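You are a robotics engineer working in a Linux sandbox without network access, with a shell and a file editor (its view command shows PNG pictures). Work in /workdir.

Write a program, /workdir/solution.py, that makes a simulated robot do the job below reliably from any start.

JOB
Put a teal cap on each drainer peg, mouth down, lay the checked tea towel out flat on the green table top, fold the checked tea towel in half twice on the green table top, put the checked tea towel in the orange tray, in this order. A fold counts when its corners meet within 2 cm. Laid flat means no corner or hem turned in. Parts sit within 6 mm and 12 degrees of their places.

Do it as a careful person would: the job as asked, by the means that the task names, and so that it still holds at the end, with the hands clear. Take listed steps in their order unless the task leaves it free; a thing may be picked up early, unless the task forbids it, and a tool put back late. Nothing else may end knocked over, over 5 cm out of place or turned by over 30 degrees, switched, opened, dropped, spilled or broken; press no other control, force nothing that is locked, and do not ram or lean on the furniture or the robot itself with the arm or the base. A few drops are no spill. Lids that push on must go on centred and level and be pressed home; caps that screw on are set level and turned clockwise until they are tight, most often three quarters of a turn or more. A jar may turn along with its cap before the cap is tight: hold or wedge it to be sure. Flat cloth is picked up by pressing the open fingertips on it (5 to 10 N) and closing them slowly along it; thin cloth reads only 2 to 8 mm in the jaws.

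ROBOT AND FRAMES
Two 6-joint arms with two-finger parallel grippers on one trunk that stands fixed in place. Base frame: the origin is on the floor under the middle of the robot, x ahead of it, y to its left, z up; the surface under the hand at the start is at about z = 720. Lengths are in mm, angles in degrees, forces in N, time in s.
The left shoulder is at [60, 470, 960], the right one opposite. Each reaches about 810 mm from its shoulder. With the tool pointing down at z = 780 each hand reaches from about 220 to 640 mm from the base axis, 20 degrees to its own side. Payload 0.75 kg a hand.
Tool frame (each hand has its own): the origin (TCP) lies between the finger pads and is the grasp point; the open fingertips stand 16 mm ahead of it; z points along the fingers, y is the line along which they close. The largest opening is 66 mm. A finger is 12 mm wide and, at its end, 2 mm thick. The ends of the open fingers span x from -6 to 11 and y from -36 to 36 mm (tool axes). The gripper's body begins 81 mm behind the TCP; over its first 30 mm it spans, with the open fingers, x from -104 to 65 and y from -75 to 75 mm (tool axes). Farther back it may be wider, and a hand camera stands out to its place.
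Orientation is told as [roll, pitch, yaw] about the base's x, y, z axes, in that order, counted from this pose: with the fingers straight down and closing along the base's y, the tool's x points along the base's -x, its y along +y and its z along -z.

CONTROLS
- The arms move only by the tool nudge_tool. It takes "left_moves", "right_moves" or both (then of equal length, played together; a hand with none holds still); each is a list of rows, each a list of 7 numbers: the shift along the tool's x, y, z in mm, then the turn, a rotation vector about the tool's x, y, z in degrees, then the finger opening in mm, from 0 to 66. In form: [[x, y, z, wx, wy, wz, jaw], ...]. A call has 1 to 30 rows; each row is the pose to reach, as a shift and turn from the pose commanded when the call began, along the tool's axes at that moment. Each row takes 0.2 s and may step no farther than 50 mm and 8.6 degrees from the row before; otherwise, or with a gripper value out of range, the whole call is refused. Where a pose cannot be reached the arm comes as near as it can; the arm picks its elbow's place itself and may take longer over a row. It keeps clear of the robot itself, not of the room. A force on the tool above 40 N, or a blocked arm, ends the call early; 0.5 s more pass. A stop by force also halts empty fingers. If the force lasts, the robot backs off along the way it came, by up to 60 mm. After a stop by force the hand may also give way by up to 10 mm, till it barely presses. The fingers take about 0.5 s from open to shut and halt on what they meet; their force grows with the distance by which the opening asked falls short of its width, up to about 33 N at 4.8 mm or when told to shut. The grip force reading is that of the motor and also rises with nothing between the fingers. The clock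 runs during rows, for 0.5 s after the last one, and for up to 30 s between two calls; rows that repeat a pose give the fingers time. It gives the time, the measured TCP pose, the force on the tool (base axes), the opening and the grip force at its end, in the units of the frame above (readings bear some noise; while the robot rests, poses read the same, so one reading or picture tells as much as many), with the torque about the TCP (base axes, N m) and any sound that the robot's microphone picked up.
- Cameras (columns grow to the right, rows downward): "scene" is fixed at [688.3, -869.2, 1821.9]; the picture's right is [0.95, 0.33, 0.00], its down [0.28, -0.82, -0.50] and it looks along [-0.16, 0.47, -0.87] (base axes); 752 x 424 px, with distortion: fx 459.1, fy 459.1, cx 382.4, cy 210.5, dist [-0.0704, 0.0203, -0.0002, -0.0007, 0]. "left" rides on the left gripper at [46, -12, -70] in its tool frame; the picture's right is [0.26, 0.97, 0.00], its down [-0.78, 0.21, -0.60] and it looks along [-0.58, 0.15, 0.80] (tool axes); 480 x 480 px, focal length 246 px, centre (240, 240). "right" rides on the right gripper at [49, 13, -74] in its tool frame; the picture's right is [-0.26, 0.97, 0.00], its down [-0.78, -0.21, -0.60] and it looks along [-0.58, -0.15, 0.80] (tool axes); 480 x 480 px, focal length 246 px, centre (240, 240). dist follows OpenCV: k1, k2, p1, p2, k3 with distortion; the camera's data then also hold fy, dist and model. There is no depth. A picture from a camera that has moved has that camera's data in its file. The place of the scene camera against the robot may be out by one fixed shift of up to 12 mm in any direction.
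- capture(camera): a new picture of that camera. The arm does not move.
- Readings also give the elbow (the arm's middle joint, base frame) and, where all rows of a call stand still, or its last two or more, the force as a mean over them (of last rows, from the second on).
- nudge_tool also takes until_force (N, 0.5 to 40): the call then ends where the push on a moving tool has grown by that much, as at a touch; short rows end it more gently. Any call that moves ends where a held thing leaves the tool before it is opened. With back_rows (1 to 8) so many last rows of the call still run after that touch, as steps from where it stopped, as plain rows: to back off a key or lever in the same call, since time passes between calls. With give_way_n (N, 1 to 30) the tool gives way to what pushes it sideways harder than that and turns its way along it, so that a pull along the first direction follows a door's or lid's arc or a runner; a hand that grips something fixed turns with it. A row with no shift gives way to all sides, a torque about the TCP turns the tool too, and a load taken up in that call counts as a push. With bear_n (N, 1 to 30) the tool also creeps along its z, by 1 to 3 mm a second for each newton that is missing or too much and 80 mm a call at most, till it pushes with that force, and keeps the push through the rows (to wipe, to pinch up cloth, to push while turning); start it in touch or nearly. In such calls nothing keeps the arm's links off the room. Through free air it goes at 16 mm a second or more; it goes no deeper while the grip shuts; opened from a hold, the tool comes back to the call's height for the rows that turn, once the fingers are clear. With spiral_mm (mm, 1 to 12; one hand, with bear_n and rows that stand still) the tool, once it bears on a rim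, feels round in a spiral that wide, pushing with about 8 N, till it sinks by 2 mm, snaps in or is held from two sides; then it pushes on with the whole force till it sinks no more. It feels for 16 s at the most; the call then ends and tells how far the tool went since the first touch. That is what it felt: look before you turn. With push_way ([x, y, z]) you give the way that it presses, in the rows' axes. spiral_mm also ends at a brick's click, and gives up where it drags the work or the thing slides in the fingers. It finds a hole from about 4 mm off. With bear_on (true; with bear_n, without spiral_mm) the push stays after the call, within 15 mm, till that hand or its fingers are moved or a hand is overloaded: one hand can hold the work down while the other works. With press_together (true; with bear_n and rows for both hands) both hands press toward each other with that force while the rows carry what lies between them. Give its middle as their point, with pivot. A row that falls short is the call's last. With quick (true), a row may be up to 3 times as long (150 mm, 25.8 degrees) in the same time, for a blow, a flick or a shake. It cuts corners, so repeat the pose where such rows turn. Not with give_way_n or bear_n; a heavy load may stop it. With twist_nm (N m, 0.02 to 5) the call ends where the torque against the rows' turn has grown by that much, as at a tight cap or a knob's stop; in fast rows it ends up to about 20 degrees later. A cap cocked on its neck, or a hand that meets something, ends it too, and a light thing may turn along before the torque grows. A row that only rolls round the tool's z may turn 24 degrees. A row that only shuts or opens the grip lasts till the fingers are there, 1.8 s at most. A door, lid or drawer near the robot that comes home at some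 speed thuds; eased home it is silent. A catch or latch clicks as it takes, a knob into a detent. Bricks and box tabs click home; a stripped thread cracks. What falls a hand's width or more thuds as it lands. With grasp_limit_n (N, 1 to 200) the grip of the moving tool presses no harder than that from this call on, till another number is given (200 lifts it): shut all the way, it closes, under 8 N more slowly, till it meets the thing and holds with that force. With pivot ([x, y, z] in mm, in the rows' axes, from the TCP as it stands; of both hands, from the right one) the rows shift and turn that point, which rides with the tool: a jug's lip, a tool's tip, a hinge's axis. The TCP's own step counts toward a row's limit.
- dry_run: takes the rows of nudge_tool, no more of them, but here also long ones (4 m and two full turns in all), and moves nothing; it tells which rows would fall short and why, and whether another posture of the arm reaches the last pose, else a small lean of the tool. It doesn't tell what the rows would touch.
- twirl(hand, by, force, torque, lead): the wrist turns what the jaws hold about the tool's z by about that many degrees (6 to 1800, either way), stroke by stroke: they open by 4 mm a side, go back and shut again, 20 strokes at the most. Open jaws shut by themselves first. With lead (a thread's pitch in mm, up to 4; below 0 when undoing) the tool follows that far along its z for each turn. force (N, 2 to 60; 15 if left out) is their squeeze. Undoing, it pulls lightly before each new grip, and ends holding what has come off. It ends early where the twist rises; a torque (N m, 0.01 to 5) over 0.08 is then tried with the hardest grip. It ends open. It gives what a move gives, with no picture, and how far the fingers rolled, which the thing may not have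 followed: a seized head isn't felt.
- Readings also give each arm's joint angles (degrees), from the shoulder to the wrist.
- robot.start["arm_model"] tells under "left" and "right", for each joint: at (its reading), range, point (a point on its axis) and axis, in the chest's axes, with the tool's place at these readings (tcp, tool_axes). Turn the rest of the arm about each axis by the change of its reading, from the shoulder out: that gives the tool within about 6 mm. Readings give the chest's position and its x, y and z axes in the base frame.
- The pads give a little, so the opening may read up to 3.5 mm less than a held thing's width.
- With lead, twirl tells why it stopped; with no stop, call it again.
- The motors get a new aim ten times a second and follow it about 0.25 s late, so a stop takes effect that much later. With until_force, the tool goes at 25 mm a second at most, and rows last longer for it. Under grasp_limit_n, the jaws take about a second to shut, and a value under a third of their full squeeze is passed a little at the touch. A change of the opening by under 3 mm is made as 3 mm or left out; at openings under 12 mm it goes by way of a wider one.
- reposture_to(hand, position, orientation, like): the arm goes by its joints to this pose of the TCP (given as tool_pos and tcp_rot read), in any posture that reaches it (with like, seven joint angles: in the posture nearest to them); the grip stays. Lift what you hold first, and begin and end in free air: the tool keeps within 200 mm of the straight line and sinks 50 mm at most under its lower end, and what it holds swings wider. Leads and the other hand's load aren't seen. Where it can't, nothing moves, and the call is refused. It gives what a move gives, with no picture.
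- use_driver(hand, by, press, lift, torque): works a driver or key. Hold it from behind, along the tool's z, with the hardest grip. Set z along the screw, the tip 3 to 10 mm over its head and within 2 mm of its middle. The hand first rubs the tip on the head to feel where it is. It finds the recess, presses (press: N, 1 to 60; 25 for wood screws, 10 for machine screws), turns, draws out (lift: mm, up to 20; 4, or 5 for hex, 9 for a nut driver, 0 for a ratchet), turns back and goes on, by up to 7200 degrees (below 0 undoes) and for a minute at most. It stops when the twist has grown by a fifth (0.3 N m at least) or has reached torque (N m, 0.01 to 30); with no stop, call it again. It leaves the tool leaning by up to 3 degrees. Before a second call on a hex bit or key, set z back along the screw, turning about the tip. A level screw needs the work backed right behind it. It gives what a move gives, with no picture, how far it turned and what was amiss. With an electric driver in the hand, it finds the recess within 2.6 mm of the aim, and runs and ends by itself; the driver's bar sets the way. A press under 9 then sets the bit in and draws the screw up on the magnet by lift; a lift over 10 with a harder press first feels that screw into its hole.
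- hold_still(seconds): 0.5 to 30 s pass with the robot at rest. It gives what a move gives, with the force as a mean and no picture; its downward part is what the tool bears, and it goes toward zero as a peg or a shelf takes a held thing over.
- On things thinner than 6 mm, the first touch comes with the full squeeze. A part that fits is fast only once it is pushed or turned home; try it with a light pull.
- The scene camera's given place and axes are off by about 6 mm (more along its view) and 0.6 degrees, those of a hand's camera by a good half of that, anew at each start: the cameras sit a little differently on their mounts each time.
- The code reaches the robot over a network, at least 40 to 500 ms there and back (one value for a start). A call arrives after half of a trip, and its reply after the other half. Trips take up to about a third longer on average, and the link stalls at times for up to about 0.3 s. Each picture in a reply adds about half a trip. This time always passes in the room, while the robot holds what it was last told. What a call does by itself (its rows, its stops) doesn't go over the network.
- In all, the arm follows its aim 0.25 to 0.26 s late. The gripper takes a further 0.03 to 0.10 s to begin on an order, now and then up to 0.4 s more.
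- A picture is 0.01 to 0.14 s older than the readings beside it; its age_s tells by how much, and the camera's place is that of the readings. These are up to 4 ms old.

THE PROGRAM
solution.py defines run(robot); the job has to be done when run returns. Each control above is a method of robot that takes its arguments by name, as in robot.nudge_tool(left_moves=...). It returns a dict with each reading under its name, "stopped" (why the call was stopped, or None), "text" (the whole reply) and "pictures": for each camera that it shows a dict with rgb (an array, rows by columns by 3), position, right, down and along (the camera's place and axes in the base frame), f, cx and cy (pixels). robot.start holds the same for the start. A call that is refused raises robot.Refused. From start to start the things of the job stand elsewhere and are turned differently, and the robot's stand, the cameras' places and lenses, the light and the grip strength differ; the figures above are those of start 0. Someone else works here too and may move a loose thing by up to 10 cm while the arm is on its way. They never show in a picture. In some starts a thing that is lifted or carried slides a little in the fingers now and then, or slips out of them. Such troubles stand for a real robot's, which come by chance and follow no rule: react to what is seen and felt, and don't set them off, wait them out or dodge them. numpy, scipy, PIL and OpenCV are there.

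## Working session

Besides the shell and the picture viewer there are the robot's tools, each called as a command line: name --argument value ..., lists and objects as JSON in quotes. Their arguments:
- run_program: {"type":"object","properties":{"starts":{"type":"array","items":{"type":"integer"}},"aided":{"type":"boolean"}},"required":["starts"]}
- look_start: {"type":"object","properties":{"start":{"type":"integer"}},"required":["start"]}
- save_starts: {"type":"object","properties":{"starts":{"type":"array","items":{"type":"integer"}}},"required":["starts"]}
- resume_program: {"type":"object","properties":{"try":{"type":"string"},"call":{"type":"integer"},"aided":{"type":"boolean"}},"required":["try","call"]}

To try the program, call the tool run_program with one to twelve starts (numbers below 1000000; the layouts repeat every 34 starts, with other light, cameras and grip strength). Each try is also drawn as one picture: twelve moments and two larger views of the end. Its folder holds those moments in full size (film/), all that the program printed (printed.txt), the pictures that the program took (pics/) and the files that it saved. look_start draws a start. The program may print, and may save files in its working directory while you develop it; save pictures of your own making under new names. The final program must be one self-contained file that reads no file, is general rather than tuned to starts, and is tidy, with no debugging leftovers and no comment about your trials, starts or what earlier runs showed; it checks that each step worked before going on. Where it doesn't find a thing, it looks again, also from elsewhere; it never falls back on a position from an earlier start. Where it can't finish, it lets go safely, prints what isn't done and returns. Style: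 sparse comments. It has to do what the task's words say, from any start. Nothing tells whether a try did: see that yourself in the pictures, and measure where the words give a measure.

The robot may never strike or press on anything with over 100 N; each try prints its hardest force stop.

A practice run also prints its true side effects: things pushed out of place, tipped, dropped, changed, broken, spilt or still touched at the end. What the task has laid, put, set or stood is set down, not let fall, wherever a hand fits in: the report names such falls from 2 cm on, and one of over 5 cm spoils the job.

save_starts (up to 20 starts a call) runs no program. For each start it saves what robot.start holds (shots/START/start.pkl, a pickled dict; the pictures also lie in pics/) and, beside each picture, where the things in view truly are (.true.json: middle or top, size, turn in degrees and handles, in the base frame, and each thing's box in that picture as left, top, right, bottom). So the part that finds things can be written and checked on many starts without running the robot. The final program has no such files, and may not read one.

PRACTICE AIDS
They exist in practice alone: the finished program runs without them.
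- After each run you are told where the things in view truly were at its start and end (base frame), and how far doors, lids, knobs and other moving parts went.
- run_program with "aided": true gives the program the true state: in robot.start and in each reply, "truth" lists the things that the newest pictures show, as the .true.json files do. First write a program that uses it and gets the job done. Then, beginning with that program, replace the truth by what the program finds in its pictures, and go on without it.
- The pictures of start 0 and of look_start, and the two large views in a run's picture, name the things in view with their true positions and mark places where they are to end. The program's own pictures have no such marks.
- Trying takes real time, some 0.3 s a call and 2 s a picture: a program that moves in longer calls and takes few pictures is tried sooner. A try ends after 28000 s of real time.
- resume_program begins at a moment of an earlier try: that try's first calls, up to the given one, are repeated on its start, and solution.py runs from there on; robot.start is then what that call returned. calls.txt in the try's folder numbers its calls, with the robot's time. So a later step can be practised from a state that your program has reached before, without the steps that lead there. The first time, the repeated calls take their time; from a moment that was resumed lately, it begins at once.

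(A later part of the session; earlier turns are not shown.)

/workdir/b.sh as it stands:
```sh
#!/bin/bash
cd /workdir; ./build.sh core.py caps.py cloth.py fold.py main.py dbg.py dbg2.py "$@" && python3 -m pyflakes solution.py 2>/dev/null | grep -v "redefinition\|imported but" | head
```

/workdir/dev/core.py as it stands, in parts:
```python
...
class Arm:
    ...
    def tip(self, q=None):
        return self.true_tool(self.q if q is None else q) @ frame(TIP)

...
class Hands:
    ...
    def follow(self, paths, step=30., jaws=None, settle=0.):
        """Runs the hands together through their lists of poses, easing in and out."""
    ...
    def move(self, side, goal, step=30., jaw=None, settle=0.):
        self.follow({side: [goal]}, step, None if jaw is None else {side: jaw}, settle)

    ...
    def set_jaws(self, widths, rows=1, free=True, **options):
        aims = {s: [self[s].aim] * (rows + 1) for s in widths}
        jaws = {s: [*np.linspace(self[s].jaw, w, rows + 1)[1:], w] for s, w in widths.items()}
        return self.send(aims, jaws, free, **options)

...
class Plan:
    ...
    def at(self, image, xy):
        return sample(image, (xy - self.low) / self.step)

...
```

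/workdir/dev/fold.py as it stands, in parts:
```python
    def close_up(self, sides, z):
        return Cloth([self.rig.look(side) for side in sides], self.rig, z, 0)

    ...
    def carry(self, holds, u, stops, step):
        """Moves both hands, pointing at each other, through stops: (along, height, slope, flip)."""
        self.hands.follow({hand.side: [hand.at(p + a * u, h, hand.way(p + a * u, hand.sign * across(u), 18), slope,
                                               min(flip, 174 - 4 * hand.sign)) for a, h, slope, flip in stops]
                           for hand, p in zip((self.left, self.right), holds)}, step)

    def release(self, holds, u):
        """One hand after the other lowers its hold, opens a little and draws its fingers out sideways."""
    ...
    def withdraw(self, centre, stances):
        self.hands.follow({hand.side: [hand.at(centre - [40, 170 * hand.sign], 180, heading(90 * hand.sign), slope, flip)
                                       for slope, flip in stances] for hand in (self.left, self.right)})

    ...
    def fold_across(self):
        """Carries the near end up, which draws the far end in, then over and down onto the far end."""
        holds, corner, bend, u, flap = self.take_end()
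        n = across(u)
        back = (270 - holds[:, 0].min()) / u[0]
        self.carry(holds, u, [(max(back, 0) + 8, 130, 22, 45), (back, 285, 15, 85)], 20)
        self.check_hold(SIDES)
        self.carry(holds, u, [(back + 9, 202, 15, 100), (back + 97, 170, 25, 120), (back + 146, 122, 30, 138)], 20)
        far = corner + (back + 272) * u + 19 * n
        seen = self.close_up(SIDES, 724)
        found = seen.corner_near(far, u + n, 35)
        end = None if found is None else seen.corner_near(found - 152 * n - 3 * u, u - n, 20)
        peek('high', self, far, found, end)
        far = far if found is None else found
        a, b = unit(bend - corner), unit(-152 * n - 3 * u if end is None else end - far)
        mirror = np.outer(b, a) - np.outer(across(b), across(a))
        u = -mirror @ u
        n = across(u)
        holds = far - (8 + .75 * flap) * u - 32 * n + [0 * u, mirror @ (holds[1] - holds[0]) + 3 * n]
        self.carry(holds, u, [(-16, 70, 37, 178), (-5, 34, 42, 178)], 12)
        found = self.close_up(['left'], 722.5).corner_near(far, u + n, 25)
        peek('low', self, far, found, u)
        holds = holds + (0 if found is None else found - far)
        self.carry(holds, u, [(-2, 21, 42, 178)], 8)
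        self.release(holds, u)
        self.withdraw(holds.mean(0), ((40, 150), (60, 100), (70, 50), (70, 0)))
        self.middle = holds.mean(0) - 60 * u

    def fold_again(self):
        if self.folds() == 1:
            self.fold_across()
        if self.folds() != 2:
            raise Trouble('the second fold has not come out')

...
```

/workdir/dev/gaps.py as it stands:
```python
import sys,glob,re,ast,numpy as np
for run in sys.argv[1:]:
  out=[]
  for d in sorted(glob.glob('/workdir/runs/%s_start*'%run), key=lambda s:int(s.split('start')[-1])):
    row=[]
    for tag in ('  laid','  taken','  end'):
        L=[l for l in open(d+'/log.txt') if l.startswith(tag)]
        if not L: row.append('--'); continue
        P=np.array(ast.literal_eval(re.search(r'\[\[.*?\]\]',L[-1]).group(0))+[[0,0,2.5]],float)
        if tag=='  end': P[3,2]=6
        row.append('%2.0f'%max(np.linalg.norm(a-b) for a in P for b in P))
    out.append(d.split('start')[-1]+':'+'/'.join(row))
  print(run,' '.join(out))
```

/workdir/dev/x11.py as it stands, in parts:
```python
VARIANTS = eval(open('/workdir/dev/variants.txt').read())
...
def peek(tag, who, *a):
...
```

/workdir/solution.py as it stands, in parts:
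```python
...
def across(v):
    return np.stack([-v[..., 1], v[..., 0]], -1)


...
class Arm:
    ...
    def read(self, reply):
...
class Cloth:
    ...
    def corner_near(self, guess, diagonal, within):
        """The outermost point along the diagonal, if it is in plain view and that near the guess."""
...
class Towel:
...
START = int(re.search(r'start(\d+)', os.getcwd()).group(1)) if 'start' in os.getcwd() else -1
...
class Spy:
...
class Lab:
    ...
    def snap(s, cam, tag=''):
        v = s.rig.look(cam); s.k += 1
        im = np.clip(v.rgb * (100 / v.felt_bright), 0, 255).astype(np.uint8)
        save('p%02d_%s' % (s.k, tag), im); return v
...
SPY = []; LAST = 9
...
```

```bash
cd /workdir; sed -n 1,400p dev/core.py
```

```text
"""Caps onto the drainer pegs, then the tea towel: laid flat, folded twice, put in the tray."""
import itertools

import cv2
import numpy as np
from scipy.ndimage import binary_fill_holes, distance_transform_edt, map_coordinates
from scipy.optimize import least_squares, minimize
from scipy.spatial.transform import Rotation

SIDES = ('left', 'right')
UP = np.array([0., 0., 1.])
TABLE_Z = 720.
TABLE_SIZE = (580., 1180.)
BOARD_Z = 728.
BOARD_SIZE = (170., 300.)
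TRAY_Z, TRAY_RIM = 724., 750.
TRAY_SIZE = (300., 230.)
TIP = np.array([3.7, 0., 16.])
BODY = np.array(list(itertools.product((-104, 65), (-75, 75), (-81, -111)))) - TIP
DEADBAND = np.array([.27, .35, .42, .15, .1, .25])
STIFFNESS = np.array([60., 265., 227., 15., 37., 15.])


class Trouble(Exception):
    pass


# ---------------------------------------------------------------- geometry

def norm(v):
    return np.linalg.norm(v, axis=-1)


def unit(v):
    v = np.asarray(v, float)
    return v / np.maximum(norm(v), 1e-9)[..., None]


def heading(deg):
    return np.array([np.cos(np.radians(deg)), np.sin(np.radians(deg))])


def bearing(v):
    return np.degrees(np.arctan2(v[1], v[0]))


def wrap(deg, period=360):
    return (deg + period / 2) % period - period / 2


def across(v):
    return np.stack([-v[..., 1], v[..., 0]], -1)


def at_height(xy, z):
    xy = np.asarray(xy, float)[..., :2]
    return np.concatenate([xy, np.broadcast_to(z, xy.shape[:-1])[..., None]], -1)


def turn(rotvec):
    return cv2.Rodrigues(np.radians(np.asarray(rotvec, float)))[0]


def rotvec(R):
    return Rotation.from_matrix(R).as_rotvec(degrees=True)


def frame(p=(0, 0, 0), R=np.eye(3)):
    T = np.eye(4)
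    T[:3, :3], T[:3, 3] = R, p
    return T


def nudged(x):
    return frame(x[:3], turn(x[3:6]))


def apply(T, points):
    return np.asarray(points, float) @ T[:3, :3].T + T[:3, 3]


def shifted(T, by):
    return frame(T[:3, 3] + by, T[:3, :3])


def pose(p, yaw=0., lean=0., roll=0.):
    """Fingertip pose: the camera faces along yaw, and the fingers lean that way from the vertical."""
    return frame(p, turn([0, 0, yaw]) @ turn([0, -lean, 0]) @ turn([roll, 0, 0]) @ np.diag([-1., 1., -1.]))


def blend(A, B, t):
    R = turn(t * rotvec(B[:3, :3] @ A[:3, :3].T)) @ A[:3, :3]
    return frame(A[:3, 3] + t * (B[:3, 3] - A[:3, 3]), R)


def rectangle(place, size):
    u = heading(place[2])
    signs = np.array([[-1, -1], [1, -1], [1, 1], [-1, 1]])
    return np.array(place[:2]) + (signs * size / 2) @ np.array([u, across(u)])


def depth_inside(points, corners):
    """How far points lie within a convex, counter-clockwise polygon (below 0: outside)."""
    inward = across(unit(np.roll(corners, -1, 0) - corners))
    return ((np.asarray(points)[..., None, :2] - corners) * inward).sum(-1).min(-1)


def sample(image, uv, outside=0.):
    return map_coordinates(image, [uv[..., 1], uv[..., 0]], order=1, cval=outside)


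def disc(radius):
    return cv2.getStructuringElement(cv2.MORPH_ELLIPSE, (2 * radius + 1,) * 2)


def morph(mask, op, radius):
    return cv2.morphologyEx(mask.astype(np.uint8), op, disc(radius)) > 0


def blobs(mask, least):
    count, labels, stats, _ = cv2.connectedComponentsWithStats(mask.astype(np.uint8), connectivity=4)
    order = sorted(range(1, count), key=lambda i: -stats[i, 4])
    return [labels == i for i in order if stats[i, 4] >= least]


def pixels(mask):
    return np.argwhere(mask)[:, ::-1].astype(float)


# ---------------------------------------------------------------- arms

class Arm:
    """Joint model of one arm, with the offsets that lie between its readings and the truth."""
    JOINTS = [0, 1, 3, 4, 5, 6]

    def __init__(self, side, start):
        model = start['arm_model'][side]
        chest = np.array(start['chest position'])
        self.side = side
        self.rest = np.array(model['at'])[self.JOINTS]
        self.limits = np.array(model['range'])[self.JOINTS]
        self.axes = unit(np.array(model['axis'])[self.JOINTS])
        self.points = np.array(model['point'])[self.JOINTS] + chest
        self.tool = frame(model['tcp'] + chest, Rotation.from_matrix(np.array(model['tool_axes']).T).as_matrix())
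        self.shoulder = self.points[1]
        self.error = np.zeros(15)
        self.mount_error = np.zeros(6)
        self.mount = None
        self.jaw = 66.
        self.q = self.rest
        self.read(start)
        self.aim = self.q.copy()
        self.goal = self.tip()
        self.parked = pose([330, 420 if side == 'left' else -420, 900])

    def chain(self, q):
        T, axes, points = np.eye(4), [], []
        for axis, point, angle in zip(self.axes, self.points, q - self.rest):
            axes.append(T[:3, :3] @ axis)
            points.append(apply(T, point))
            R = turn(axis * angle)
            T = T @ frame(point - R @ point, R)
        return T @ self.tool, np.array(axes), np.array(points)

    def true_tool(self, q, error=None):
        error = self.error if error is None else error
        offsets = error[:6].copy()
        if error[12:].any():
            T, _, points = self.chain(q)
            outward = unit((points[4] - self.shoulder)[:2])
            offsets[[1, 2, 4]] += error[12:] * ((T[:2, 3] - points[[1, 2, 4], :2]) @ outward) / 300
        R = turn(error[9:12])
        return frame(self.shoulder - R @ self.shoulder + error[6:9], R) @ self.chain(q + offsets)[0]

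    def tip(self, q=None):
        return self.true_tool(self.q if q is None else q) @ frame(TIP)

    def bulk(self):
        """Convex lumps that together cover the arm."""
        tool, points = self.true_tool(self.q), self.chain(self.q)[2]
        spine = np.r_[points[[1, 2, 4]], [apply(tool, [0, 0, -130])]]
        cube = np.array(list(itertools.product((-1, 1), repeat=3)))
        lumps = [bead + 42 * cube for a, b in zip(spine, spine[1:]) for bead in np.linspace(a, b, 5)]
        lumps.append(apply(tool, cube * [90, 78, 45] + [-20, 0, -120]))
        return lumps + [apply(tool, finger_points(FINGER_HULL, sign, self.width)) for sign in (-1, 1)]

    def solve(self, goal, q, as_read=False):
        """Joint readings, found from q on, that bring the fingertips to the goal; None if there are none."""
        for _ in range(40):
            tool, axes, points = self.chain(q if as_read else q + self.error[:6])
            T = tool if as_read else self.tip(q)
            miss = np.r_[goal[:3, 3] - T[:3, 3], 200 * np.radians(rotvec(goal[:3, :3] @ T[:3, :3].T))]
            if norm(miss) < .05:
                inside = (q > self.limits[:, 0] + 2) & (q < self.limits[:, 1] - 2)
                return q if as_read or (inside.all() and q[2] > 10) else None
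            J = np.r_[np.cross(axes, T[:3, 3] - points).T, 200 * axes.T]
            step = np.degrees(np.linalg.solve(J.T @ J + 4 * np.eye(6), J.T @ miss))
            q = q + step * min(1, 20 / np.abs(step).max())
        return None

    def overreach(self, T):
        """By how much the wrist lies too far out for the arm's length or the shoulder's stop."""
        wrist = T[:3, 3] - 216 * T[:3, 2] - self.shoulder
        return max(norm(wrist) - 572, np.hypot(max(norm(wrist[:2]) - 300, 0), min(wrist[2] - 57, 0)) - 288)

    def eased(self, T, axis=None):
        """Swings the hand about its fingertips, about the axis if one is given, as far as the reach asks."""
        if axis is None:
            axis = np.cross(unit(at_height(T[:3, 3] - self.shoulder, 0)), UP)
        for angle, sign in itertools.product(range(42), (1, -1)):
            swung = frame(T[:3, 3], turn(axis * sign * angle) @ T[:3, :3])
            if self.overreach(swung) < 0:
                return swung
        raise Trouble('the %s hand cannot reach %s' % (self.side, T[:3, 3].round()))

    def read(self, reply):
        name = self.side + '_'
        angles = np.array(reply[name + 'joint angles'])[self.JOINTS]
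        T = self.chain(angles)[0]
        T[:3, 3] = reply[name + 'tool_pos']
        fine = self.solve(T, angles, as_read=True)
        self.q = angles if fine is None or np.abs(fine - angles).max() > .3 else fine
        self.width = reply[name + 'width']
        peek('force', self, reply)

    def joint_path(self, poses):
        q, path = self.q, []
        for T in poses:
            q = self.solve(T, q)
            if q is None:
                raise Trouble('the %s hand cannot reach %s' % (self.side, T[:3, 3].round()))
            path.append(q)

    def aims(self, path):
        """Commands that lead each joint by what its friction holds it back."""
        lead, last, aims = np.clip(self.aim - self.q, -DEADBAND, DEADBAND), self.q, []
        for q in path:
            moving = np.abs(q - last) > DEADBAND / 3
            lead = np.where(moving, np.sign(q - last) * DEADBAND, lead)
            last = np.where(moving, q, last)
            aims.append(q + lead)
        return aims

    def strain(self, q, force):
        """By how much the commands must lead the joints for the fingertips to push with that force."""
        tool, axes, points = self.chain(q)
        return np.degrees(np.cross(axes, apply(tool, TIP) - points) @ force / 1000 / STIFFNESS)

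    def rows(self, aims, jaws):
        back = np.linalg.inv(self.chain(self.aim)[0])
        steps = [back @ self.chain(q)[0] for q in aims]
        return [[*map(float, T[:3, 3]), *map(float, rotvec(T[:3, :3])), float(jaw)] for T, jaw in zip(steps, jaws)]


class Hands:
    """Moves one or both hands; poses are those of the point between the fingertips."""

    def __init__(self, robot):
        self.robot = robot
        self.arms = {side: Arm(side, robot.start) for side in SIDES}

    def __getitem__(self, side):
        return self.arms[side]

    def send(self, aims, jaws=None, free=True, **options):
        jaws = {s: (jaws or {}).get(s, [self[s].jaw] * len(aims[s])) for s in aims}
        reply = self.robot.nudge_tool(**{s + '_moves': self[s].rows(aims[s], jaws[s]) for s in aims}, **options)
        for side, arm in self.arms.items():
            before = arm.q
            arm.read(reply)
            if side in aims:
                arm.jaw = jaws[side][-1]
                arm.aim = arm.q.copy() if reply['stopped'] else aims[side][-1]
                if free:
                    lead = np.clip(arm.aim - arm.q, -2 * DEADBAND, 2 * DEADBAND)
                    arm.aim = arm.q + np.where(np.abs(arm.q - before) > .2, (lead + np.sign(lead) * DEADBAND) / 2, lead)
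        return reply

    def follow(self, paths, step=30., jaws=None, settle=0.):
        """Runs the hands together through their lists of poses, easing in and out."""
        keys = {s: [self[s].tip()] + list(path) for s, path in paths.items()}
        legs = [max(max(norm(k[i + 1][:3, 3] - k[i][:3, 3]) / step,
                        norm(rotvec(k[i + 1][:3, :3] @ k[i][:3, :3].T)) / 6, 1e-3) for k in keys.values())
                for i in range(len(next(iter(keys.values()))) - 1)]
        marks = np.r_[0, np.cumsum(legs)]
        speeds = np.ones(int(np.ceil(marks[-1])) + 1)
        speeds[[0, -1]] = .5
        places = np.interp(np.cumsum(speeds) / speeds.sum() * marks[-1], marks, np.arange(len(marks)))
        aims = {}
        for side, k in keys.items():
            poses = [blend(k[min(int(t), len(legs) - 1)], k[min(int(t) + 1, len(legs))], t - min(int(t), len(legs) - 1))
                     for t in places]
            aims[side] = self[side].aims(self[side].joint_path(poses))
        ease = int(max(norm(self[s].tip(a[0])[:3, 3] - self[s].tip(self[s].aim)[:3, 3]) for s, a in aims.items()) / 36)
        aims = {s: [*np.linspace(self[s].aim, a[0], ease + 2)[1:-1], *a] for s, a in aims.items()}
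        for i in range(0, len(places) + ease, 30):
            part = {s: a[i:i + 30] for s, a in aims.items()}
            reply = self.send(part, {s: [w] * len(part[s]) for s, w in (jaws or {}).items()})
            astray = max(norm(self[s].tip()[:3, 3] - self[s].tip(part[s][-1])[:3, 3]) for s in part)
            if reply['stopped'] or astray > 45:
                raise Trouble('a move was cut short: %s' % reply['stopped'])
        for side in keys:
            self[side].goal = keys[side][-1]
        if settle:
            self.settle(list(keys), settle)

    def move(self, side, goal, step=30., jaw=None, settle=0.):
        self.follow({side: [goal]}, step, None if jaw is None else {side: jaw}, settle)

    def settle(self, sides, within):
        for _ in range(5):
            aims = {}
            for arm in map(self.arms.get, sides):
                off = (arm.goal[:3, 3] - arm.tip()[:3, 3]) * [1, 1, .5]
                if norm(off) > within:
                    miss = arm.joint_path([shifted(arm.tip(), off)])[0] - arm.q
                    lead = np.sign(miss) * np.maximum(np.sign(miss) * (arm.aim - arm.q), .6 * DEADBAND)
                    aims[arm.side] = [np.where(np.abs(miss) > .07, arm.q + miss + lead, arm.aim)] * 2
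            if not aims:
                return
            self.send(aims)

    def press(self, goals, force):
        """Lowers the fingertips onto the goals and leaves them pressing down there."""
        aims = {}
        for side, goal in goals.items():
            arm = self[side]
            way = [blend(arm.tip(), goal, t) for t in (.3, .6, .85, 1)]
            aims[side] = arm.aims(arm.joint_path(way))
            aims[side] += [aims[side][-1] + t * arm.strain(aims[side][-1], -force * UP) for t in (.4, .8, 1, 1)]
            arm.goal = goal
        return self.send(aims, free=False)

    def drag(self, paths, forces, jaws=None):
        """Runs the hands through one pose a row, each pressing down with its force."""
        aims = {s: [q + self[s].strain(q, -forces[s] * UP) for q in self[s].aims(self[s].joint_path(path + path[-1:]))]
                for s, path in paths.items()}
        for i in range(0, len(next(iter(aims.values()))), 30):
            widths = {s: [*w, w[-1]][i:i + 30] for s, w in (jaws or {}).items()}
            if self.send({s: a[i:i + 30] for s, a in aims.items()}, widths, free=False)['stopped']:
                break

    def rise(self, sides, by):
        self.follow({s: [shifted(self[s].tip(), by * UP)] for s in sides}, 15)

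    def park(self, *sides):
        self.follow({s: [self[s].parked] for s in sides}, 40, dict.fromkeys(sides, 66))

    def set_jaws(self, widths, rows=1, free=True, **options):
        aims = {s: [self[s].aim] * (rows + 1) for s in widths}
        jaws = {s: [*np.linspace(self[s].jaw, w, rows + 1)[1:], w] for s, w in widths.items()}
        return self.send(aims, jaws, free, **options)

    def set_down(self):
        """Lowers what the hands hold till it touches, and opens them."""
        aims = {}
        for side, arm in self.arms.items():
            if arm.jaw == 0 and arm.width > 1:
                T = arm.tip()
                room = max(min(T[2, 3], apply(T, BODY)[:, 2].min()) - TABLE_Z - 6, 0)
                aims[side] = arm.aims(arm.joint_path([arm.eased(shifted(T, -h * UP)) for h in np.linspace(0, room, 20)]))
        if aims:
            self.send(aims, until_force=15)
            self.set_jaws({s: min(self[s].width + 20, 66) for s in aims}, 3)

    def back_out(self):
        """Draws the fingers out along their length and lifts the hands."""
        backs = {s: arm.tip() @ frame([0, 0, -40]) for s, arm in self.arms.items() if arm.tip()[2, 3] < 840}
        if backs:
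            self.follow({s: [self[s].eased(shifted(T, h * UP)) for h in (10, 110)] for s, T in backs.items()}, 15)

    def unwind(self):
        """Parks the hands by their joints, however the wrists are turned."""
        paths = {s: np.linspace(arm.q, arm.solve(arm.parked, arm.rest), 60) for s, arm in self.arms.items()}
        for part in (slice(30), slice(30, 60)):
            self.send({s: path[part] for s, path in paths.items()}, {s: [66] * 30 for s in paths})


# ---------------------------------------------------------------- pictures

def finger_points(local, sign, width):
    return (np.array(local, float) + [0, width / 2, 0]) * [1, sign, 1]


def finger_outline(width):
    """Points on the edges of the fingers that the hand's camera sees against the room, and their directions."""
    edges = [([8.3, 3, 16], [17.1, 19, -25], np.linspace(.08, .6, 12)),
             ([-1, 0, 16], [8.3, 0, 16], np.linspace(.2, .8, 6)),
             ([-20.5, 5, -40], [-1, 0, 16], np.linspace(.1, .95, 16))]
    points, ways = [], []
    for sign, (a, b, shares) in itertools.product((-1, 1), edges):
        a, b = finger_points([a, b], sign, width)
        points += [a + t * (b - a) for t in shares]
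        ways += [-sign * unit(b - a)] * len(shares)
    return np.array(points), np.array(ways)


FINGER_HULL = [[-2, -1, 17], [9.3, -1, 17], [9.3, 4, 17], [19, 20, -25], [24, 32, -48], [22, 45, -52],
               [-29, 5, -60], [-29, 50, -60], [-25, 0, -75]]
```

```bash
cd /workdir; python3 - <<'E'
p='dev/fold.py'; s=open(p).read()
old=s[s.index("        holds = far - (8 + .75"):s.index("    def fold_again")]
new='''        holds = far - (8 + .75 * flap) * u - 32 * n + [0 * u, mirror @ (holds[1] - holds[0]) + 3 * n]
        self.land(holds, u, far)

    def land(self, holds, u, far):
        """Lowers the carried end onto the far one, aiming anew at that one's corner from close by."""
        self.carry(holds, u, [(-16, 70, 37, 178), (-5, 34, 42, 178)], 12)
        found = self.close_up(['left'], 722.5).corner_near(far, u + across(u), 25)
        peek('low', self, far, found, u)
        holds = holds + (0 if found is None else found - far)
        self.carry(holds, u, [(-2, 21, 42, 178)], 8)
        self.release(holds, u)
        self.withdraw(holds.mean(0), ((40, 150), (60, 100), (70, 50), (70, 0)))
        self.middle = holds.mean(0) - 60 * u

'''
open(p,'w').write(s.replace(old,new))
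E
cat > dev/state.py <<'E'

class Pk(pickle.Pickler):
    def persistent_id(s, o):
        if isinstance(o, type) and globals().get(o.__name__) is o and o.__name__ in ('Arm', 'Hands', 'Rig', 'Towel', 'Spatula', 'View', 'Plan', 'Caps'): return o.__name__
        if isinstance(o, Spy): return 'SPY'
class Up(pickle.Unpickler):
    def persistent_load(s, n): return SPY[0] if n == 'SPY' else globals()[n]
class Dumped(BaseException): pass
def dump_at(cls, name, path):
    def g(self, *a):
        Pk(open(path, 'wb')).dump((self, a, S, SPY[0].board, SPY[0].truth)); print('DUMPED', START, name, SPY[0].n); raise Dumped
    setattr(cls, name, g)
def resumed(robot, path):
    s = Spy.__new__(Spy); s.r = robot; s.start = robot.start; s.Refused = robot.Refused; s.n = 0; s.t = 0; s.old = []; s.jump = None
    s.rec = open('rec.pkl', 'wb'); SPY.append(s)
    self, a, S_, s.board, s.truth = Up(open(path, 'rb')).load(); S.update(S_)
    return self, a
E
cat > dev/snap.py <<'E'
# snap.py TRY method : replays a try offline and dumps the state at the entry of Towel.method
import sys, os, pickle
t, name = sys.argv[1:3]
os.makedirs('/tmp/snap/' + t, exist_ok=True); os.chdir('/tmp/snap/' + t)
G = {'__name__': 'sol'}
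exec(compile(open('/workdir/solution.py').read(), 'solution.py', 'exec'), G)
class Fake:
    Refused = ValueError
    old = G['load_rec']('/workdir/runs/%s/rec.pkl' % t); start = old[0][2]
os.makedirs('/workdir/dev/states', exist_ok=True)
G['dump_at'](G['Towel'], name, '/workdir/dev/states/%s_%s.pkl' % (t.split('start')[1], name))
try: G['run'](Fake())
except G['Dumped']: pass
E
./b.sh x11.py state.py; export OMP_NUM_THREADS=1; time (for k in 209 200 208 203; do echo 046_start$k; done | xargs -P2 -I{} python3 dev/snap.py {} land)
```

```text
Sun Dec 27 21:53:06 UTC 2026
DUMPED 200 land 131
DUMPED 209 land 129
DUMPED 203 land 130
DUMPED 208 land 158
real	1m6.373s
user	1m57.472s
sys	0m5.395s
```

```bash
cd /workdir; sed -n '128,133p' runs/046_start209/calls.txt | cut -c1-140; head -2 runs/046_start209/calls.txt | cut -c1-140
cat > dev/x12.py <<'E'

V = dict(k=0., hl=13, jaw=14, dx=0., dn=0., go=10); V.update(VARIANTS.get('all', {})); V.update(VARIANTS.get(START, {}))
def release(self, holds, u):
    for hand, spot, height in ((self.right, holds[1], 21), (self.left, holds[0], V['hl'])):
        way = hand.sign * across(u)
        stance = hand.way(spot, way, 18), 41 - 3 * hand.sign, (174 - 4 * hand.sign) * (hand.arm.tip()[:2, 0] @ u > 0)
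        self.hands.move(hand.side, hand.at(spot, height, *stance), 8, settle=1.2 if hand is self.left else 0)
        peek('down', hand)
        self.hands.set_jaws({hand.side: V['jaw']}, 3)
        peek('open', hand)
        k = V['k'] * (hand is self.left)
        self.hands.follow({hand.side: [hand.at(spot - out * way + k * min(out, 36) * u, height + up, *stance) for out, up in ((28, 2), (52, 55))]}, V['go'])
    peek('laid', self.left)
    raise Dumped
Towel.release = release
@guarded
def run(robot):
    self, (holds, u, far) = resumed(robot, '/workdir/dev/states/%d_land.pkl' % START)
    try: self.land(holds + V['dx'] * u + V['dn'] * across(u), u, far)
    except Dumped: pass
    print(VARIANTS.get('all'), [l.strip().replace(', ', ',') for l in open('log.txt') if l.startswith(('  down', '  open', '  laid'))])
E
echo "{'all': dict(k=.9)}" > dev/variants.txt; ./b.sh x11.py state.py x12.py
```

```text
128 204.6 s capture
129 204.8 s capture
130 208.2 s nudge_tool
131 208.3 s capture
132 209.9 s nudge_tool
133 210.9 s nudge_tool
1 2.2 s nudge_tool
2 2.3 s capture
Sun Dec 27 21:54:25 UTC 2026
```

resume_program --try "046_start209" --call 129 --aided true

```text
start 209: the program ran to its end; ended at 226 s after 12 calls; force stops 0; side effects: none; picture: runs/047_start209/film.png
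truly, at the start (base frame, mm): teal bottle cap middle [335.0, -518.0, 734.0], turned -90.0 degrees; teal bottle cap middle [325.0, -459.0, 734.0], turned -40.0 degrees; teal bottle cap middle [335.0, -400.0, 734.0], turned 10.0 degrees; teal bottle cap middle [325.0, -341.0, 734.0], turned 60.0 degrees; teal bottle cap middle [335.0, -282.0, 734.0], turned 110.0 degrees; checked tea towel middle [502.0, 169.0, 721.0], its own corners [[249.0, 29.0, 721.0], [710.0, -9.0, 722.0], [748.0, 305.0, 721.0], [286.0, 343.0, 721.0]], 100% lying open; green table top top [548.0, -200.0, 720.0], turned -90.0 degrees; orange tray top [613.0, -400.0, 724.0], turned 0.0 degrees; draining board middle [378.0, -400.0, 724.0], turned 0.0 degrees; cap drainer middle [420.0, -400.0, 746.0], turned 0.0 degrees
truly, at the end (base frame, mm): teal bottle cap middle [335.0, -518.0, 734.0], turned -90.0 degrees; teal bottle cap middle [325.0, -459.0, 734.0], turned -40.0 degrees; teal bottle cap middle [335.0, -400.0, 734.0], turned 10.0 degrees; teal bottle cap middle [325.0, -341.0, 734.0], turned 60.0 degrees; teal bottle cap middle [335.0, -282.0, 734.0], turned 110.0 degrees; checked tea towel middle [418.0, 72.0, 726.0], its own corners [[547.0, 106.0, 721.0], [534.0, 106.0, 724.0], [550.0, 93.0, 722.0], [535.0, 108.0, 721.0]], 26% lying open; green table top top [548.0, -200.0, 720.0], turned -90.0 degrees; orange tray top [613.0, -400.0, 724.0], turned 0.0 degrees; cap drainer middle [420.0, -400.0, 746.0], turned 0.0 degrees; draining board middle [378.0, -400.0, 724.0], turned 0.0 degrees; orange tray middle [613.0, -400.0, 735.0], turned 0.0 degrees
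{'k': 0.9} ['down [[3,-21,28],[-18,-14,31],[-12,-2,1]] tip [-36,-33] swing -2', 'open [[9,-15,14],[-11,-10,23],[-12,-2,1]]', 'laid [[7,-11,2],[-12,-4,4],[-12,-2,1]]']
```

resume_program --try "046_start200" --call 131 --aided true

```text
start 200: the program ran to its end; ended at 214 s after 13 calls; force stops 0; side effects: none; picture: runs/048_start200/film.png
truly, at the start (base frame, mm): teal bottle cap middle [335.0, -518.0, 734.0], turned -90.0 degrees; teal bottle cap middle [325.0, -459.0, 734.0], turned -40.0 degrees; teal bottle cap middle [335.0, -400.0, 734.0], turned 10.0 degrees; teal bottle cap middle [325.0, -341.0, 734.0], turned 60.0 degrees; teal bottle cap middle [335.0, -282.0, 734.0], turned 110.0 degrees; checked tea towel middle [460.0, 200.0, 720.0], its own corners [[220.0, 91.0, 676.0], [645.0, -2.0, 722.0], [720.0, 306.0, 721.0], [267.0, 398.0, 721.0]], 100% lying open; green table top top [548.0, -200.0, 720.0], turned -90.0 degrees; orange tray top [613.0, -400.0, 724.0], turned 0.0 degrees; cap drainer middle [420.0, -400.0, 746.0], turned 0.0 degrees; draining board middle [378.0, -400.0, 724.0], turned 0.0 degrees
truly, at the end (base frame, mm): teal bottle cap middle [335.0, -518.0, 734.0], turned -90.0 degrees; teal bottle cap middle [325.0, -459.0, 734.0], turned -40.0 degrees; teal bottle cap middle [335.0, -400.0, 734.0], turned 10.0 degrees; teal bottle cap middle [325.0, -341.0, 734.0], turned 60.0 degrees; teal bottle cap middle [335.0, -282.0, 734.0], turned 110.0 degrees; checked tea towel middle [416.0, 74.0, 725.0], its own corners [[545.0, 112.0, 721.0], [531.0, 119.0, 726.0], [546.0, 108.0, 724.0], [532.0, 115.0, 721.0]], 27% lying open; green table top top [548.0, -200.0, 720.0], turned -90.0 degrees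; orange tray top [613.0, -400.0, 724.0], turned 0.0 degrees; cap drainer middle [420.0, -400.0, 746.0], turned 0.0 degrees; draining board middle [378.0, -400.0, 724.0], turned 0.0 degrees; orange tray middle [613.0, -400.0, 735.0], turned 0.0 degrees
{'k': 0.9} ['down [[2,-15,28],[-15,-12,32],[-13,-2,1]] tip [-31,-34] swing -1', 'open [[4,-8,22],[-14,-6,30],[-13,-2,1]]', 'laid [[2,-3,4],[-16,2,6],[-13,-2,1]]']
```

resume_program --try "046_start203" --call 130 --aided true

```text
start 203: the program ran to its end; ended at 211 s after 12 calls; force stops 0; side effects: none; picture: runs/049_start203/film.png
truly, at the start (base frame, mm): teal bottle cap middle [335.0, -518.0, 734.0], turned -90.0 degrees; teal bottle cap middle [325.0, -459.0, 734.0], turned -40.0 degrees; teal bottle cap middle [335.0, -400.0, 734.0], turned 10.0 degrees; teal bottle cap middle [325.0, -341.0, 734.0], turned 60.0 degrees; teal bottle cap middle [335.0, -282.0, 734.0], turned 110.0 degrees; checked tea towel middle [462.0, 138.0, 720.0], its own corners [[219.0, 21.0, 683.0], [654.0, -58.0, 722.0], [718.0, 252.0, 721.0], [262.0, 330.0, 721.0]], 100% lying open; green table top top [548.0, -200.0, 720.0], turned -90.0 degrees; orange tray top [613.0, -400.0, 724.0], turned 0.0 degrees; cap drainer middle [420.0, -400.0, 746.0], turned 0.0 degrees; draining board middle [378.0, -400.0, 724.0], turned 0.0 degrees; orange tray middle [613.0, -400.0, 735.0], turned 0.0 degrees; folded yellow t-shirt middle [471.0, -688.0, 751.0], turned -89.0 degrees; folded yellow t-shirt middle [469.0, -685.0, 730.0], turned -91.0 degrees
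truly, at the end (base frame, mm): teal bottle cap middle [335.0, -518.0, 734.0], turned -90.0 degrees; teal bottle cap middle [325.0, -459.0, 734.0], turned -40.0 degrees; teal bottle cap middle [335.0, -400.0, 734.0], turned 10.0 degrees; teal bottle cap middle [325.0, -341.0, 734.0], turned 60.0 degrees; teal bottle cap middle [335.0, -282.0, 734.0], turned 110.0 degrees; checked tea towel middle [412.0, 83.0, 725.0], its own corners [[546.0, 120.0, 721.0], [533.0, 116.0, 724.0], [544.0, 111.0, 724.0], [535.0, 124.0, 721.0]], 27% lying open; green table top top [548.0, -200.0, 720.0], turned -90.0 degrees; orange tray top [613.0, -400.0, 724.0], turned 0.0 degrees; cap drainer middle [420.0, -400.0, 746.0], turned 0.0 degrees; draining board middle [378.0, -400.0, 724.0], turned 0.0 degrees; orange tray middle [613.0, -400.0, 735.0], turned 0.0 degrees
{'k': 0.9} ['down [[2,-19,27],[-17,-16,30],[-12,0,1]] tip [-39,-30] swing -1', 'open [[0,-12,19],[-16,-12,25],[-12,0,1]]', 'laid [[1,-9,4],[-11,-8,4],[-12,0,1]]']
```

resume_program --try "046_start208" --call 158 --aided true

```text
start 208: the program ran to its end; ended at 284 s after 15 calls; force stops 0; side effects: none; picture: runs/050_start208/film.png
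truly, at the start (base frame, mm): teal bottle cap middle [285.0, -468.0, 734.0], turned -90.0 degrees; teal bottle cap middle [275.0, -409.0, 734.0], turned -40.0 degrees; teal bottle cap middle [285.0, -350.0, 734.0], turned 10.0 degrees; teal bottle cap middle [275.0, -291.0, 734.0], turned 60.0 degrees; teal bottle cap middle [285.0, -232.0, 734.0], turned 110.0 degrees; checked tea towel middle [380.0, 229.0, 718.0], its own corners [[182.0, 112.0, 643.0], [569.0, 32.0, 722.0], [635.0, 342.0, 721.0], [182.0, 421.0, 712.0]], 97% lying open; green table top top [498.0, -150.0, 720.0], turned -90.0 degrees; orange tray top [563.0, -350.0, 724.0], turned 0.0 degrees; cap drainer middle [370.0, -350.0, 746.0], turned 0.0 degrees; draining board middle [328.0, -350.0, 724.0], turned 0.0 degrees; orange tray middle [563.0, -350.0, 735.0], turned 0.0 degrees; folded yellow t-shirt middle [421.0, -638.0, 751.0], turned -89.0 degrees; folded yellow t-shirt middle [419.0, -635.0, 730.0], turned -91.0 degrees
truly, at the end (base frame, mm): teal bottle cap middle [285.0, -468.0, 734.0], turned -90.0 degrees; teal bottle cap middle [275.0, -409.0, 734.0], turned -40.0 degrees; teal bottle cap middle [285.0, -350.0, 734.0], turned 10.0 degrees; teal bottle cap middle [275.0, -291.0, 734.0], turned 60.0 degrees; teal bottle cap middle [285.0, -232.0, 734.0], turned 110.0 degrees; checked tea towel middle [410.0, 93.0, 725.0], its own corners [[545.0, 127.0, 721.0], [530.0, 123.0, 724.0], [543.0, 114.0, 722.0], [532.0, 131.0, 721.0]], 27% lying open; green table top top [498.0, -150.0, 720.0], turned -90.0 degrees; orange tray top [563.0, -350.0, 724.0], turned 0.0 degrees; cap drainer middle [370.0, -350.0, 746.0], turned 0.0 degrees; draining board middle [328.0, -350.0, 724.0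], turned 0.0 degrees; orange tray middle [563.0, -350.0, 735.0], turned 0.0 degrees
{'k': 0.9} ['down [[-1,-18,24],[-20,-18,29],[-14,0,1]] tip [-32,-37] swing -1', 'open [[4,-15,17],[-14,-15,23],[-13,-1,1]]', 'laid [[3,-13,2],[-12,-9,4],[-14,-1,1]]']
```

```bash
ls -d /workdir/runs/* | tail -4
```

```text
/workdir/runs/047_start209
/workdir/runs/048_start200
/workdir/runs/049_start203
/workdir/runs/050_start208
```

```bash
cd /workdir; python3 - <<'E'
import cv2,numpy as np,glob
rows=[]
for r in ('047_start209','048_start200','050_start208'):
    fs=sorted(glob.glob('runs/%s/pics/*left.png'%r))[-4:]
    rows.append(np.hstack([cv2.resize(cv2.convertScaleAbs(cv2.imread(f),alpha=1.2),(400,400)) for f in fs]))
cv2.imwrite('v/m.png',np.vstack(rows))
E
```

```text
(no output)
```

View /workdir/v/m.png

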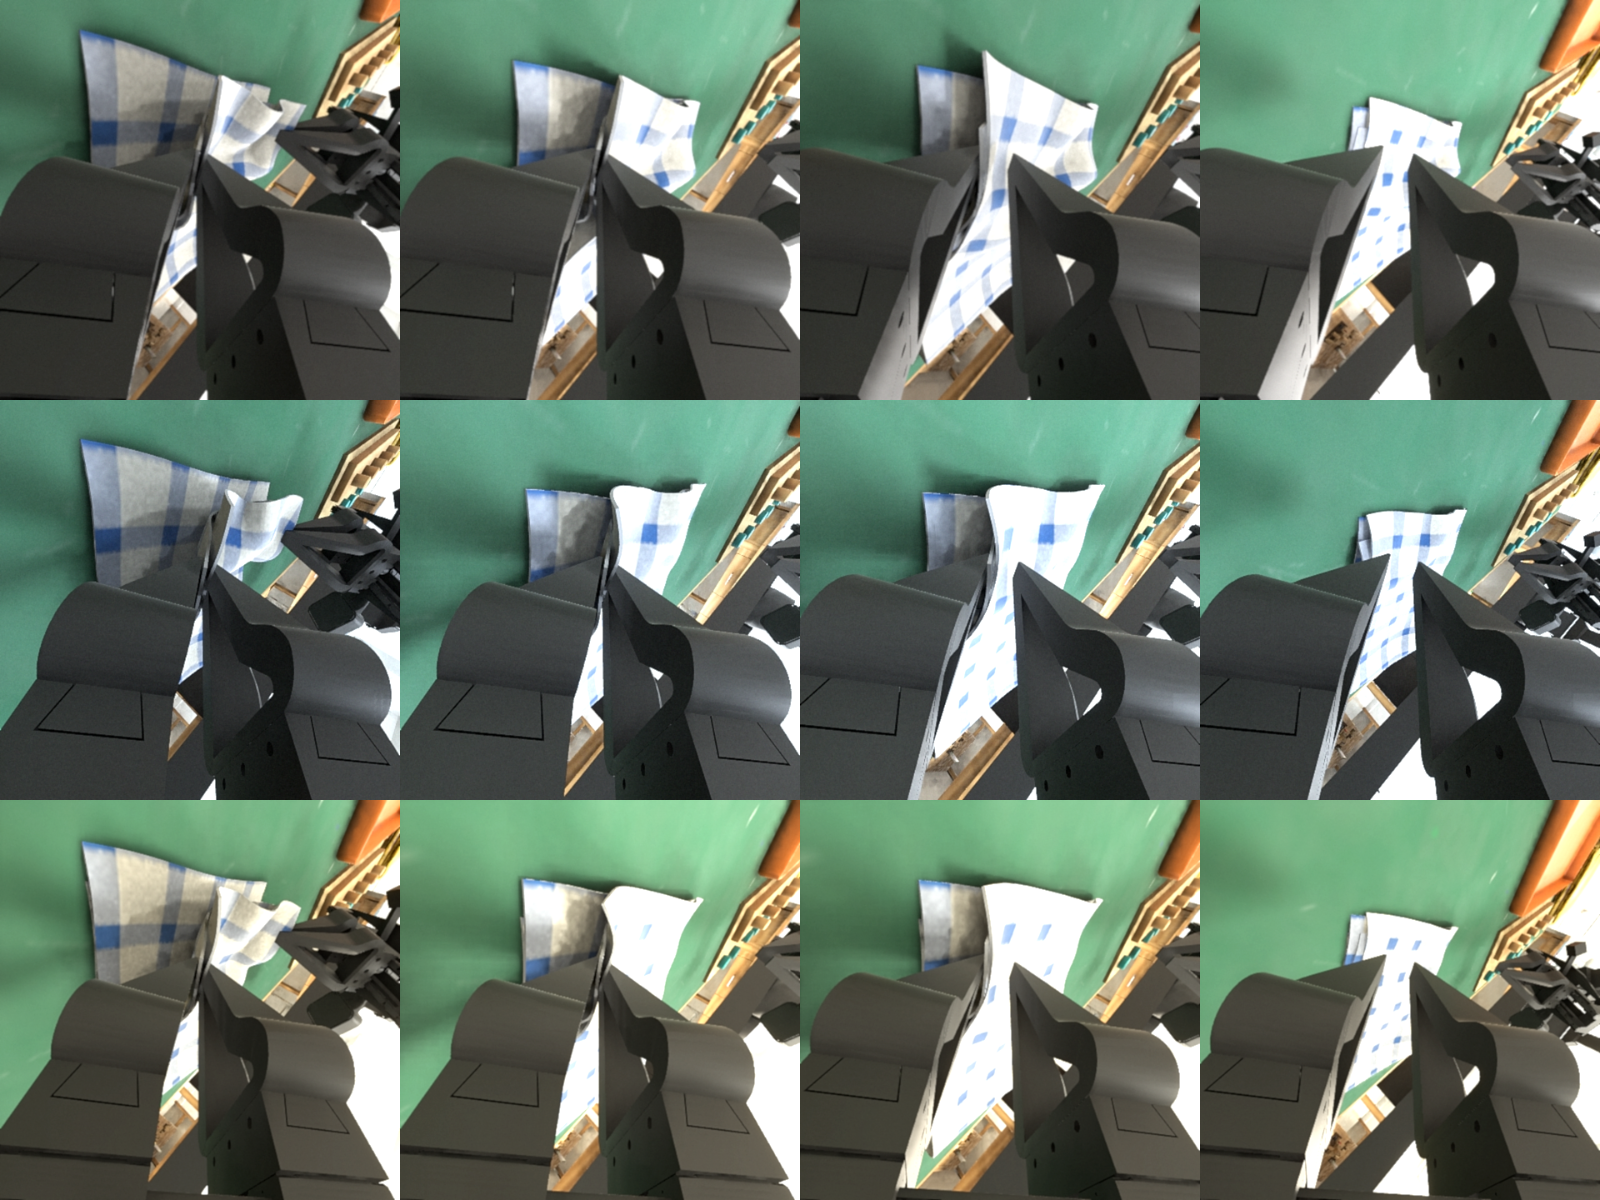

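```bash
cd /workdir; echo "{'all': dict(k=.9, dx=-3., dn=1.5)}" > dev/variants.txt
```

```text
(no output)
```

resume_program --try "046_start209" --call 129 --aided true

```text
start 209: the program ran to its end; ended at 226 s after 12 calls; force stops 0; side effects: none; picture: runs/051_start209/film.png
truly, at the start (base frame, mm): teal bottle cap middle [335.0, -518.0, 734.0], turned -90.0 degrees; teal bottle cap middle [325.0, -459.0, 734.0], turned -40.0 degrees; teal bottle cap middle [335.0, -400.0, 734.0], turned 10.0 degrees; teal bottle cap middle [325.0, -341.0, 734.0], turned 60.0 degrees; teal bottle cap middle [335.0, -282.0, 734.0], turned 110.0 degrees; checked tea towel middle [502.0, 169.0, 721.0], its own corners [[249.0, 29.0, 721.0], [710.0, -9.0, 722.0], [748.0, 305.0, 721.0], [286.0, 343.0, 721.0]], 100% lying open; green table top top [548.0, -200.0, 720.0], turned -90.0 degrees; orange tray top [613.0, -400.0, 724.0], turned 0.0 degrees; draining board middle [378.0, -400.0, 724.0], turned 0.0 degrees; cap drainer middle [420.0, -400.0, 746.0], turned 0.0 degrees
truly, at the end (base frame, mm): teal bottle cap middle [335.0, -518.0, 734.0], turned -90.0 degrees; teal bottle cap middle [325.0, -459.0, 734.0], turned -40.0 degrees; teal bottle cap middle [335.0, -400.0, 734.0], turned 10.0 degrees; teal bottle cap middle [325.0, -341.0, 734.0], turned 60.0 degrees; teal bottle cap middle [335.0, -282.0, 734.0], turned 110.0 degrees; checked tea towel middle [418.0, 73.0, 726.0], its own corners [[547.0, 106.0, 721.0], [533.0, 108.0, 724.0], [548.0, 93.0, 722.0], [535.0, 108.0, 721.0]], 26% lying open; green table top top [548.0, -200.0, 720.0], turned -90.0 degrees; orange tray top [613.0, -400.0, 724.0], turned 0.0 degrees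; cap drainer middle [420.0, -400.0, 746.0], turned 0.0 degrees; draining board middle [378.0, -400.0, 724.0], turned 0.0 degrees; orange tray middle [613.0, -400.0, 735.0], turned 0.0 degrees
{'k': 0.9, 'dx': -3.0, 'dn': 1.5} ['down [[0,-20,30],[-21,-13,33],[-12,-2,1]] tip [-38,-32] swing -1', 'open [[6,-15,17],[-15,-10,27],[-12,-2,1]]', 'laid [[5,-12,2],[-14,-3,4],[-12,-2,1]]']
```

resume_program --try "046_start200" --call 131 --aided true

```text
start 200: the program ran to its end; ended at 219 s after 13 calls; force stops 0; side effects: none; picture: runs/052_start200/film.png
truly, at the start (base frame, mm): teal bottle cap middle [335.0, -518.0, 734.0], turned -90.0 degrees; teal bottle cap middle [325.0, -459.0, 734.0], turned -40.0 degrees; teal bottle cap middle [335.0, -400.0, 734.0], turned 10.0 degrees; teal bottle cap middle [325.0, -341.0, 734.0], turned 60.0 degrees; teal bottle cap middle [335.0, -282.0, 734.0], turned 110.0 degrees; checked tea towel middle [460.0, 200.0, 720.0], its own corners [[220.0, 91.0, 676.0], [645.0, -2.0, 722.0], [720.0, 306.0, 721.0], [267.0, 398.0, 721.0]], 100% lying open; green table top top [548.0, -200.0, 720.0], turned -90.0 degrees; orange tray top [613.0, -400.0, 724.0], turned 0.0 degrees; cap drainer middle [420.0, -400.0, 746.0], turned 0.0 degrees; draining board middle [378.0, -400.0, 724.0], turned 0.0 degrees
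truly, at the end (base frame, mm): teal bottle cap middle [335.0, -518.0, 734.0], turned -90.0 degrees; teal bottle cap middle [325.0, -459.0, 734.0], turned -40.0 degrees; teal bottle cap middle [335.0, -400.0, 734.0], turned 10.0 degrees; teal bottle cap middle [325.0, -341.0, 734.0], turned 60.0 degrees; teal bottle cap middle [335.0, -282.0, 734.0], turned 110.0 degrees; checked tea towel middle [415.0, 75.0, 725.0], its own corners [[545.0, 113.0, 721.0], [527.0, 123.0, 727.0], [542.0, 113.0, 723.0], [532.0, 115.0, 721.0]], 26% lying open; green table top top [548.0, -200.0, 720.0], turned -90.0 degrees; orange tray top [613.0, -400.0, 724.0], turned 0.0 degrees; cap drainer middle [420.0, -400.0, 746.0], turned 0.0 degrees; draining board middle [378.0, -400.0, 724.0], turned 0.0 degrees; orange tray middle [613.0, -400.0, 735.0], turned 0.0 degrees
{'k': 0.9, 'dx': -3.0, 'dn': 1.5} ['down [[-1,-12,28],[-18,-9,32],[-13,-2,1]] tip [-34,-32] swing -1', 'open [[1,-5,20],[-18,-4,29],[-13,-3,1]]', 'laid [[-3,-1,3],[-20,3,7],[-13,-3,1]]']
```

resume_program --try "046_start203" --call 130 --aided true

```text
start 203: the program ran to its end; ended at 215 s after 12 calls; force stops 0; side effects: none; picture: runs/053_start203/film.png
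truly, at the start (base frame, mm): teal bottle cap middle [335.0, -518.0, 734.0], turned -90.0 degrees; teal bottle cap middle [325.0, -459.0, 734.0], turned -40.0 degrees; teal bottle cap middle [335.0, -400.0, 734.0], turned 10.0 degrees; teal bottle cap middle [325.0, -341.0, 734.0], turned 60.0 degrees; teal bottle cap middle [335.0, -282.0, 734.0], turned 110.0 degrees; checked tea towel middle [462.0, 138.0, 720.0], its own corners [[219.0, 21.0, 683.0], [654.0, -58.0, 722.0], [718.0, 252.0, 721.0], [262.0, 330.0, 721.0]], 100% lying open; green table top top [548.0, -200.0, 720.0], turned -90.0 degrees; orange tray top [613.0, -400.0, 724.0], turned 0.0 degrees; cap drainer middle [420.0, -400.0, 746.0], turned 0.0 degrees; draining board middle [378.0, -400.0, 724.0], turned 0.0 degrees; orange tray middle [613.0, -400.0, 735.0], turned 0.0 degrees; folded yellow t-shirt middle [471.0, -688.0, 751.0], turned -89.0 degrees; folded yellow t-shirt middle [469.0, -685.0, 730.0], turned -91.0 degrees
truly, at the end (base frame, mm): teal bottle cap middle [335.0, -518.0, 734.0], turned -90.0 degrees; teal bottle cap middle [325.0, -459.0, 734.0], turned -40.0 degrees; teal bottle cap middle [335.0, -400.0, 734.0], turned 10.0 degrees; teal bottle cap middle [325.0, -341.0, 734.0], turned 60.0 degrees; teal bottle cap middle [335.0, -282.0, 734.0], turned 110.0 degrees; checked tea towel middle [411.0, 84.0, 726.0], its own corners [[546.0, 119.0, 721.0], [524.0, 123.0, 726.0], [539.0, 115.0, 723.0], [535.0, 123.0, 721.0]], 26% lying open; green table top top [548.0, -200.0, 720.0], turned -90.0 degrees; orange tray top [613.0, -400.0, 724.0], turned 0.0 degrees; cap drainer middle [420.0, -400.0, 746.0], turned 0.0 degrees; draining board middle [378.0, -400.0,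 724.0], turned 0.0 degrees; orange tray middle [613.0, -400.0, 735.0], turned 0.0 degrees
{'k': 0.9, 'dx': -3.0, 'dn': 1.5} ['down [[-2,-17,27],[-21,-14,30],[-12,0,1]] tip [-42,-29] swing -2', 'open [[-3,-10,16],[-20,-11,25],[-12,0,1]]', 'laid [[-5,-6,3],[-22,-4,6],[-12,0,1]]']
```

resume_program --try "046_start208" --call 158 --aided true

```text
start 208: the program ran to its end; ended at 286 s after 17 calls; force stops 0; side effects: none; picture: runs/054_start208/film.png
truly, at the start (base frame, mm): teal bottle cap middle [285.0, -468.0, 734.0], turned -90.0 degrees; teal bottle cap middle [275.0, -409.0, 734.0], turned -40.0 degrees; teal bottle cap middle [285.0, -350.0, 734.0], turned 10.0 degrees; teal bottle cap middle [275.0, -291.0, 734.0], turned 60.0 degrees; teal bottle cap middle [285.0, -232.0, 734.0], turned 110.0 degrees; checked tea towel middle [380.0, 229.0, 718.0], its own corners [[182.0, 112.0, 643.0], [569.0, 32.0, 722.0], [635.0, 342.0, 721.0], [182.0, 421.0, 712.0]], 97% lying open; green table top top [498.0, -150.0, 720.0], turned -90.0 degrees; orange tray top [563.0, -350.0, 724.0], turned 0.0 degrees; cap drainer middle [370.0, -350.0, 746.0], turned 0.0 degrees; draining board middle [328.0, -350.0, 724.0], turned 0.0 degrees; orange tray middle [563.0, -350.0, 735.0], turned 0.0 degrees; folded yellow t-shirt middle [421.0, -638.0, 751.0], turned -89.0 degrees; folded yellow t-shirt middle [419.0, -635.0, 730.0], turned -91.0 degrees
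truly, at the end (base frame, mm): teal bottle cap middle [285.0, -468.0, 734.0], turned -90.0 degrees; teal bottle cap middle [275.0, -409.0, 734.0], turned -40.0 degrees; teal bottle cap middle [285.0, -350.0, 734.0], turned 10.0 degrees; teal bottle cap middle [275.0, -291.0, 734.0], turned 60.0 degrees; teal bottle cap middle [285.0, -232.0, 734.0], turned 110.0 degrees; checked tea towel middle [409.0, 94.0, 725.0], its own corners [[545.0, 126.0, 721.0], [525.0, 129.0, 725.0], [541.0, 118.0, 723.0], [533.0, 130.0, 721.0]], 26% lying open; green table top top [498.0, -150.0, 720.0], turned -90.0 degrees; orange tray top [563.0, -350.0, 724.0], turned 0.0 degrees; cap drainer middle [370.0, -350.0, 746.0], turned 0.0 degrees; draining board middle [328.0, -350.0, 724.0], turned 0.0 degrees; orange tray middle [563.0, -350.0, 735.0], turned 0.0 degrees
{'k': 0.9, 'dx': -3.0, 'dn': 1.5} ['down [[-3,-14,25],[-23,-13,29],[-14,0,1]] tip [-34,-32] swing -1', 'open [[0,-12,18],[-19,-12,24],[-13,-1,1]]', 'laid [[-1,-9,3],[-20,-5,5],[-13,-1,1]]']
```

```bash
cd /workdir; python3 - <<'E'
import cv2,numpy as np,glob
rows=[]
for r in ('049_start203','053_start203','052_start200'):
    fs=sorted(glob.glob('runs/%s/pics/*left.png'%r))[-3:]
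    rows.append(np.hstack([cv2.resize(cv2.imread(f)[y:y+h,x:x+h],(480,480),interpolation=cv2.INTER_CUBIC) for f,(x,y,h) in zip(fs,((150,80,240),(130,60,240),(160,100,120)))]))
cv2.imwrite('v/m.png',np.vstack(rows))
E
```

```text
(no output)
```

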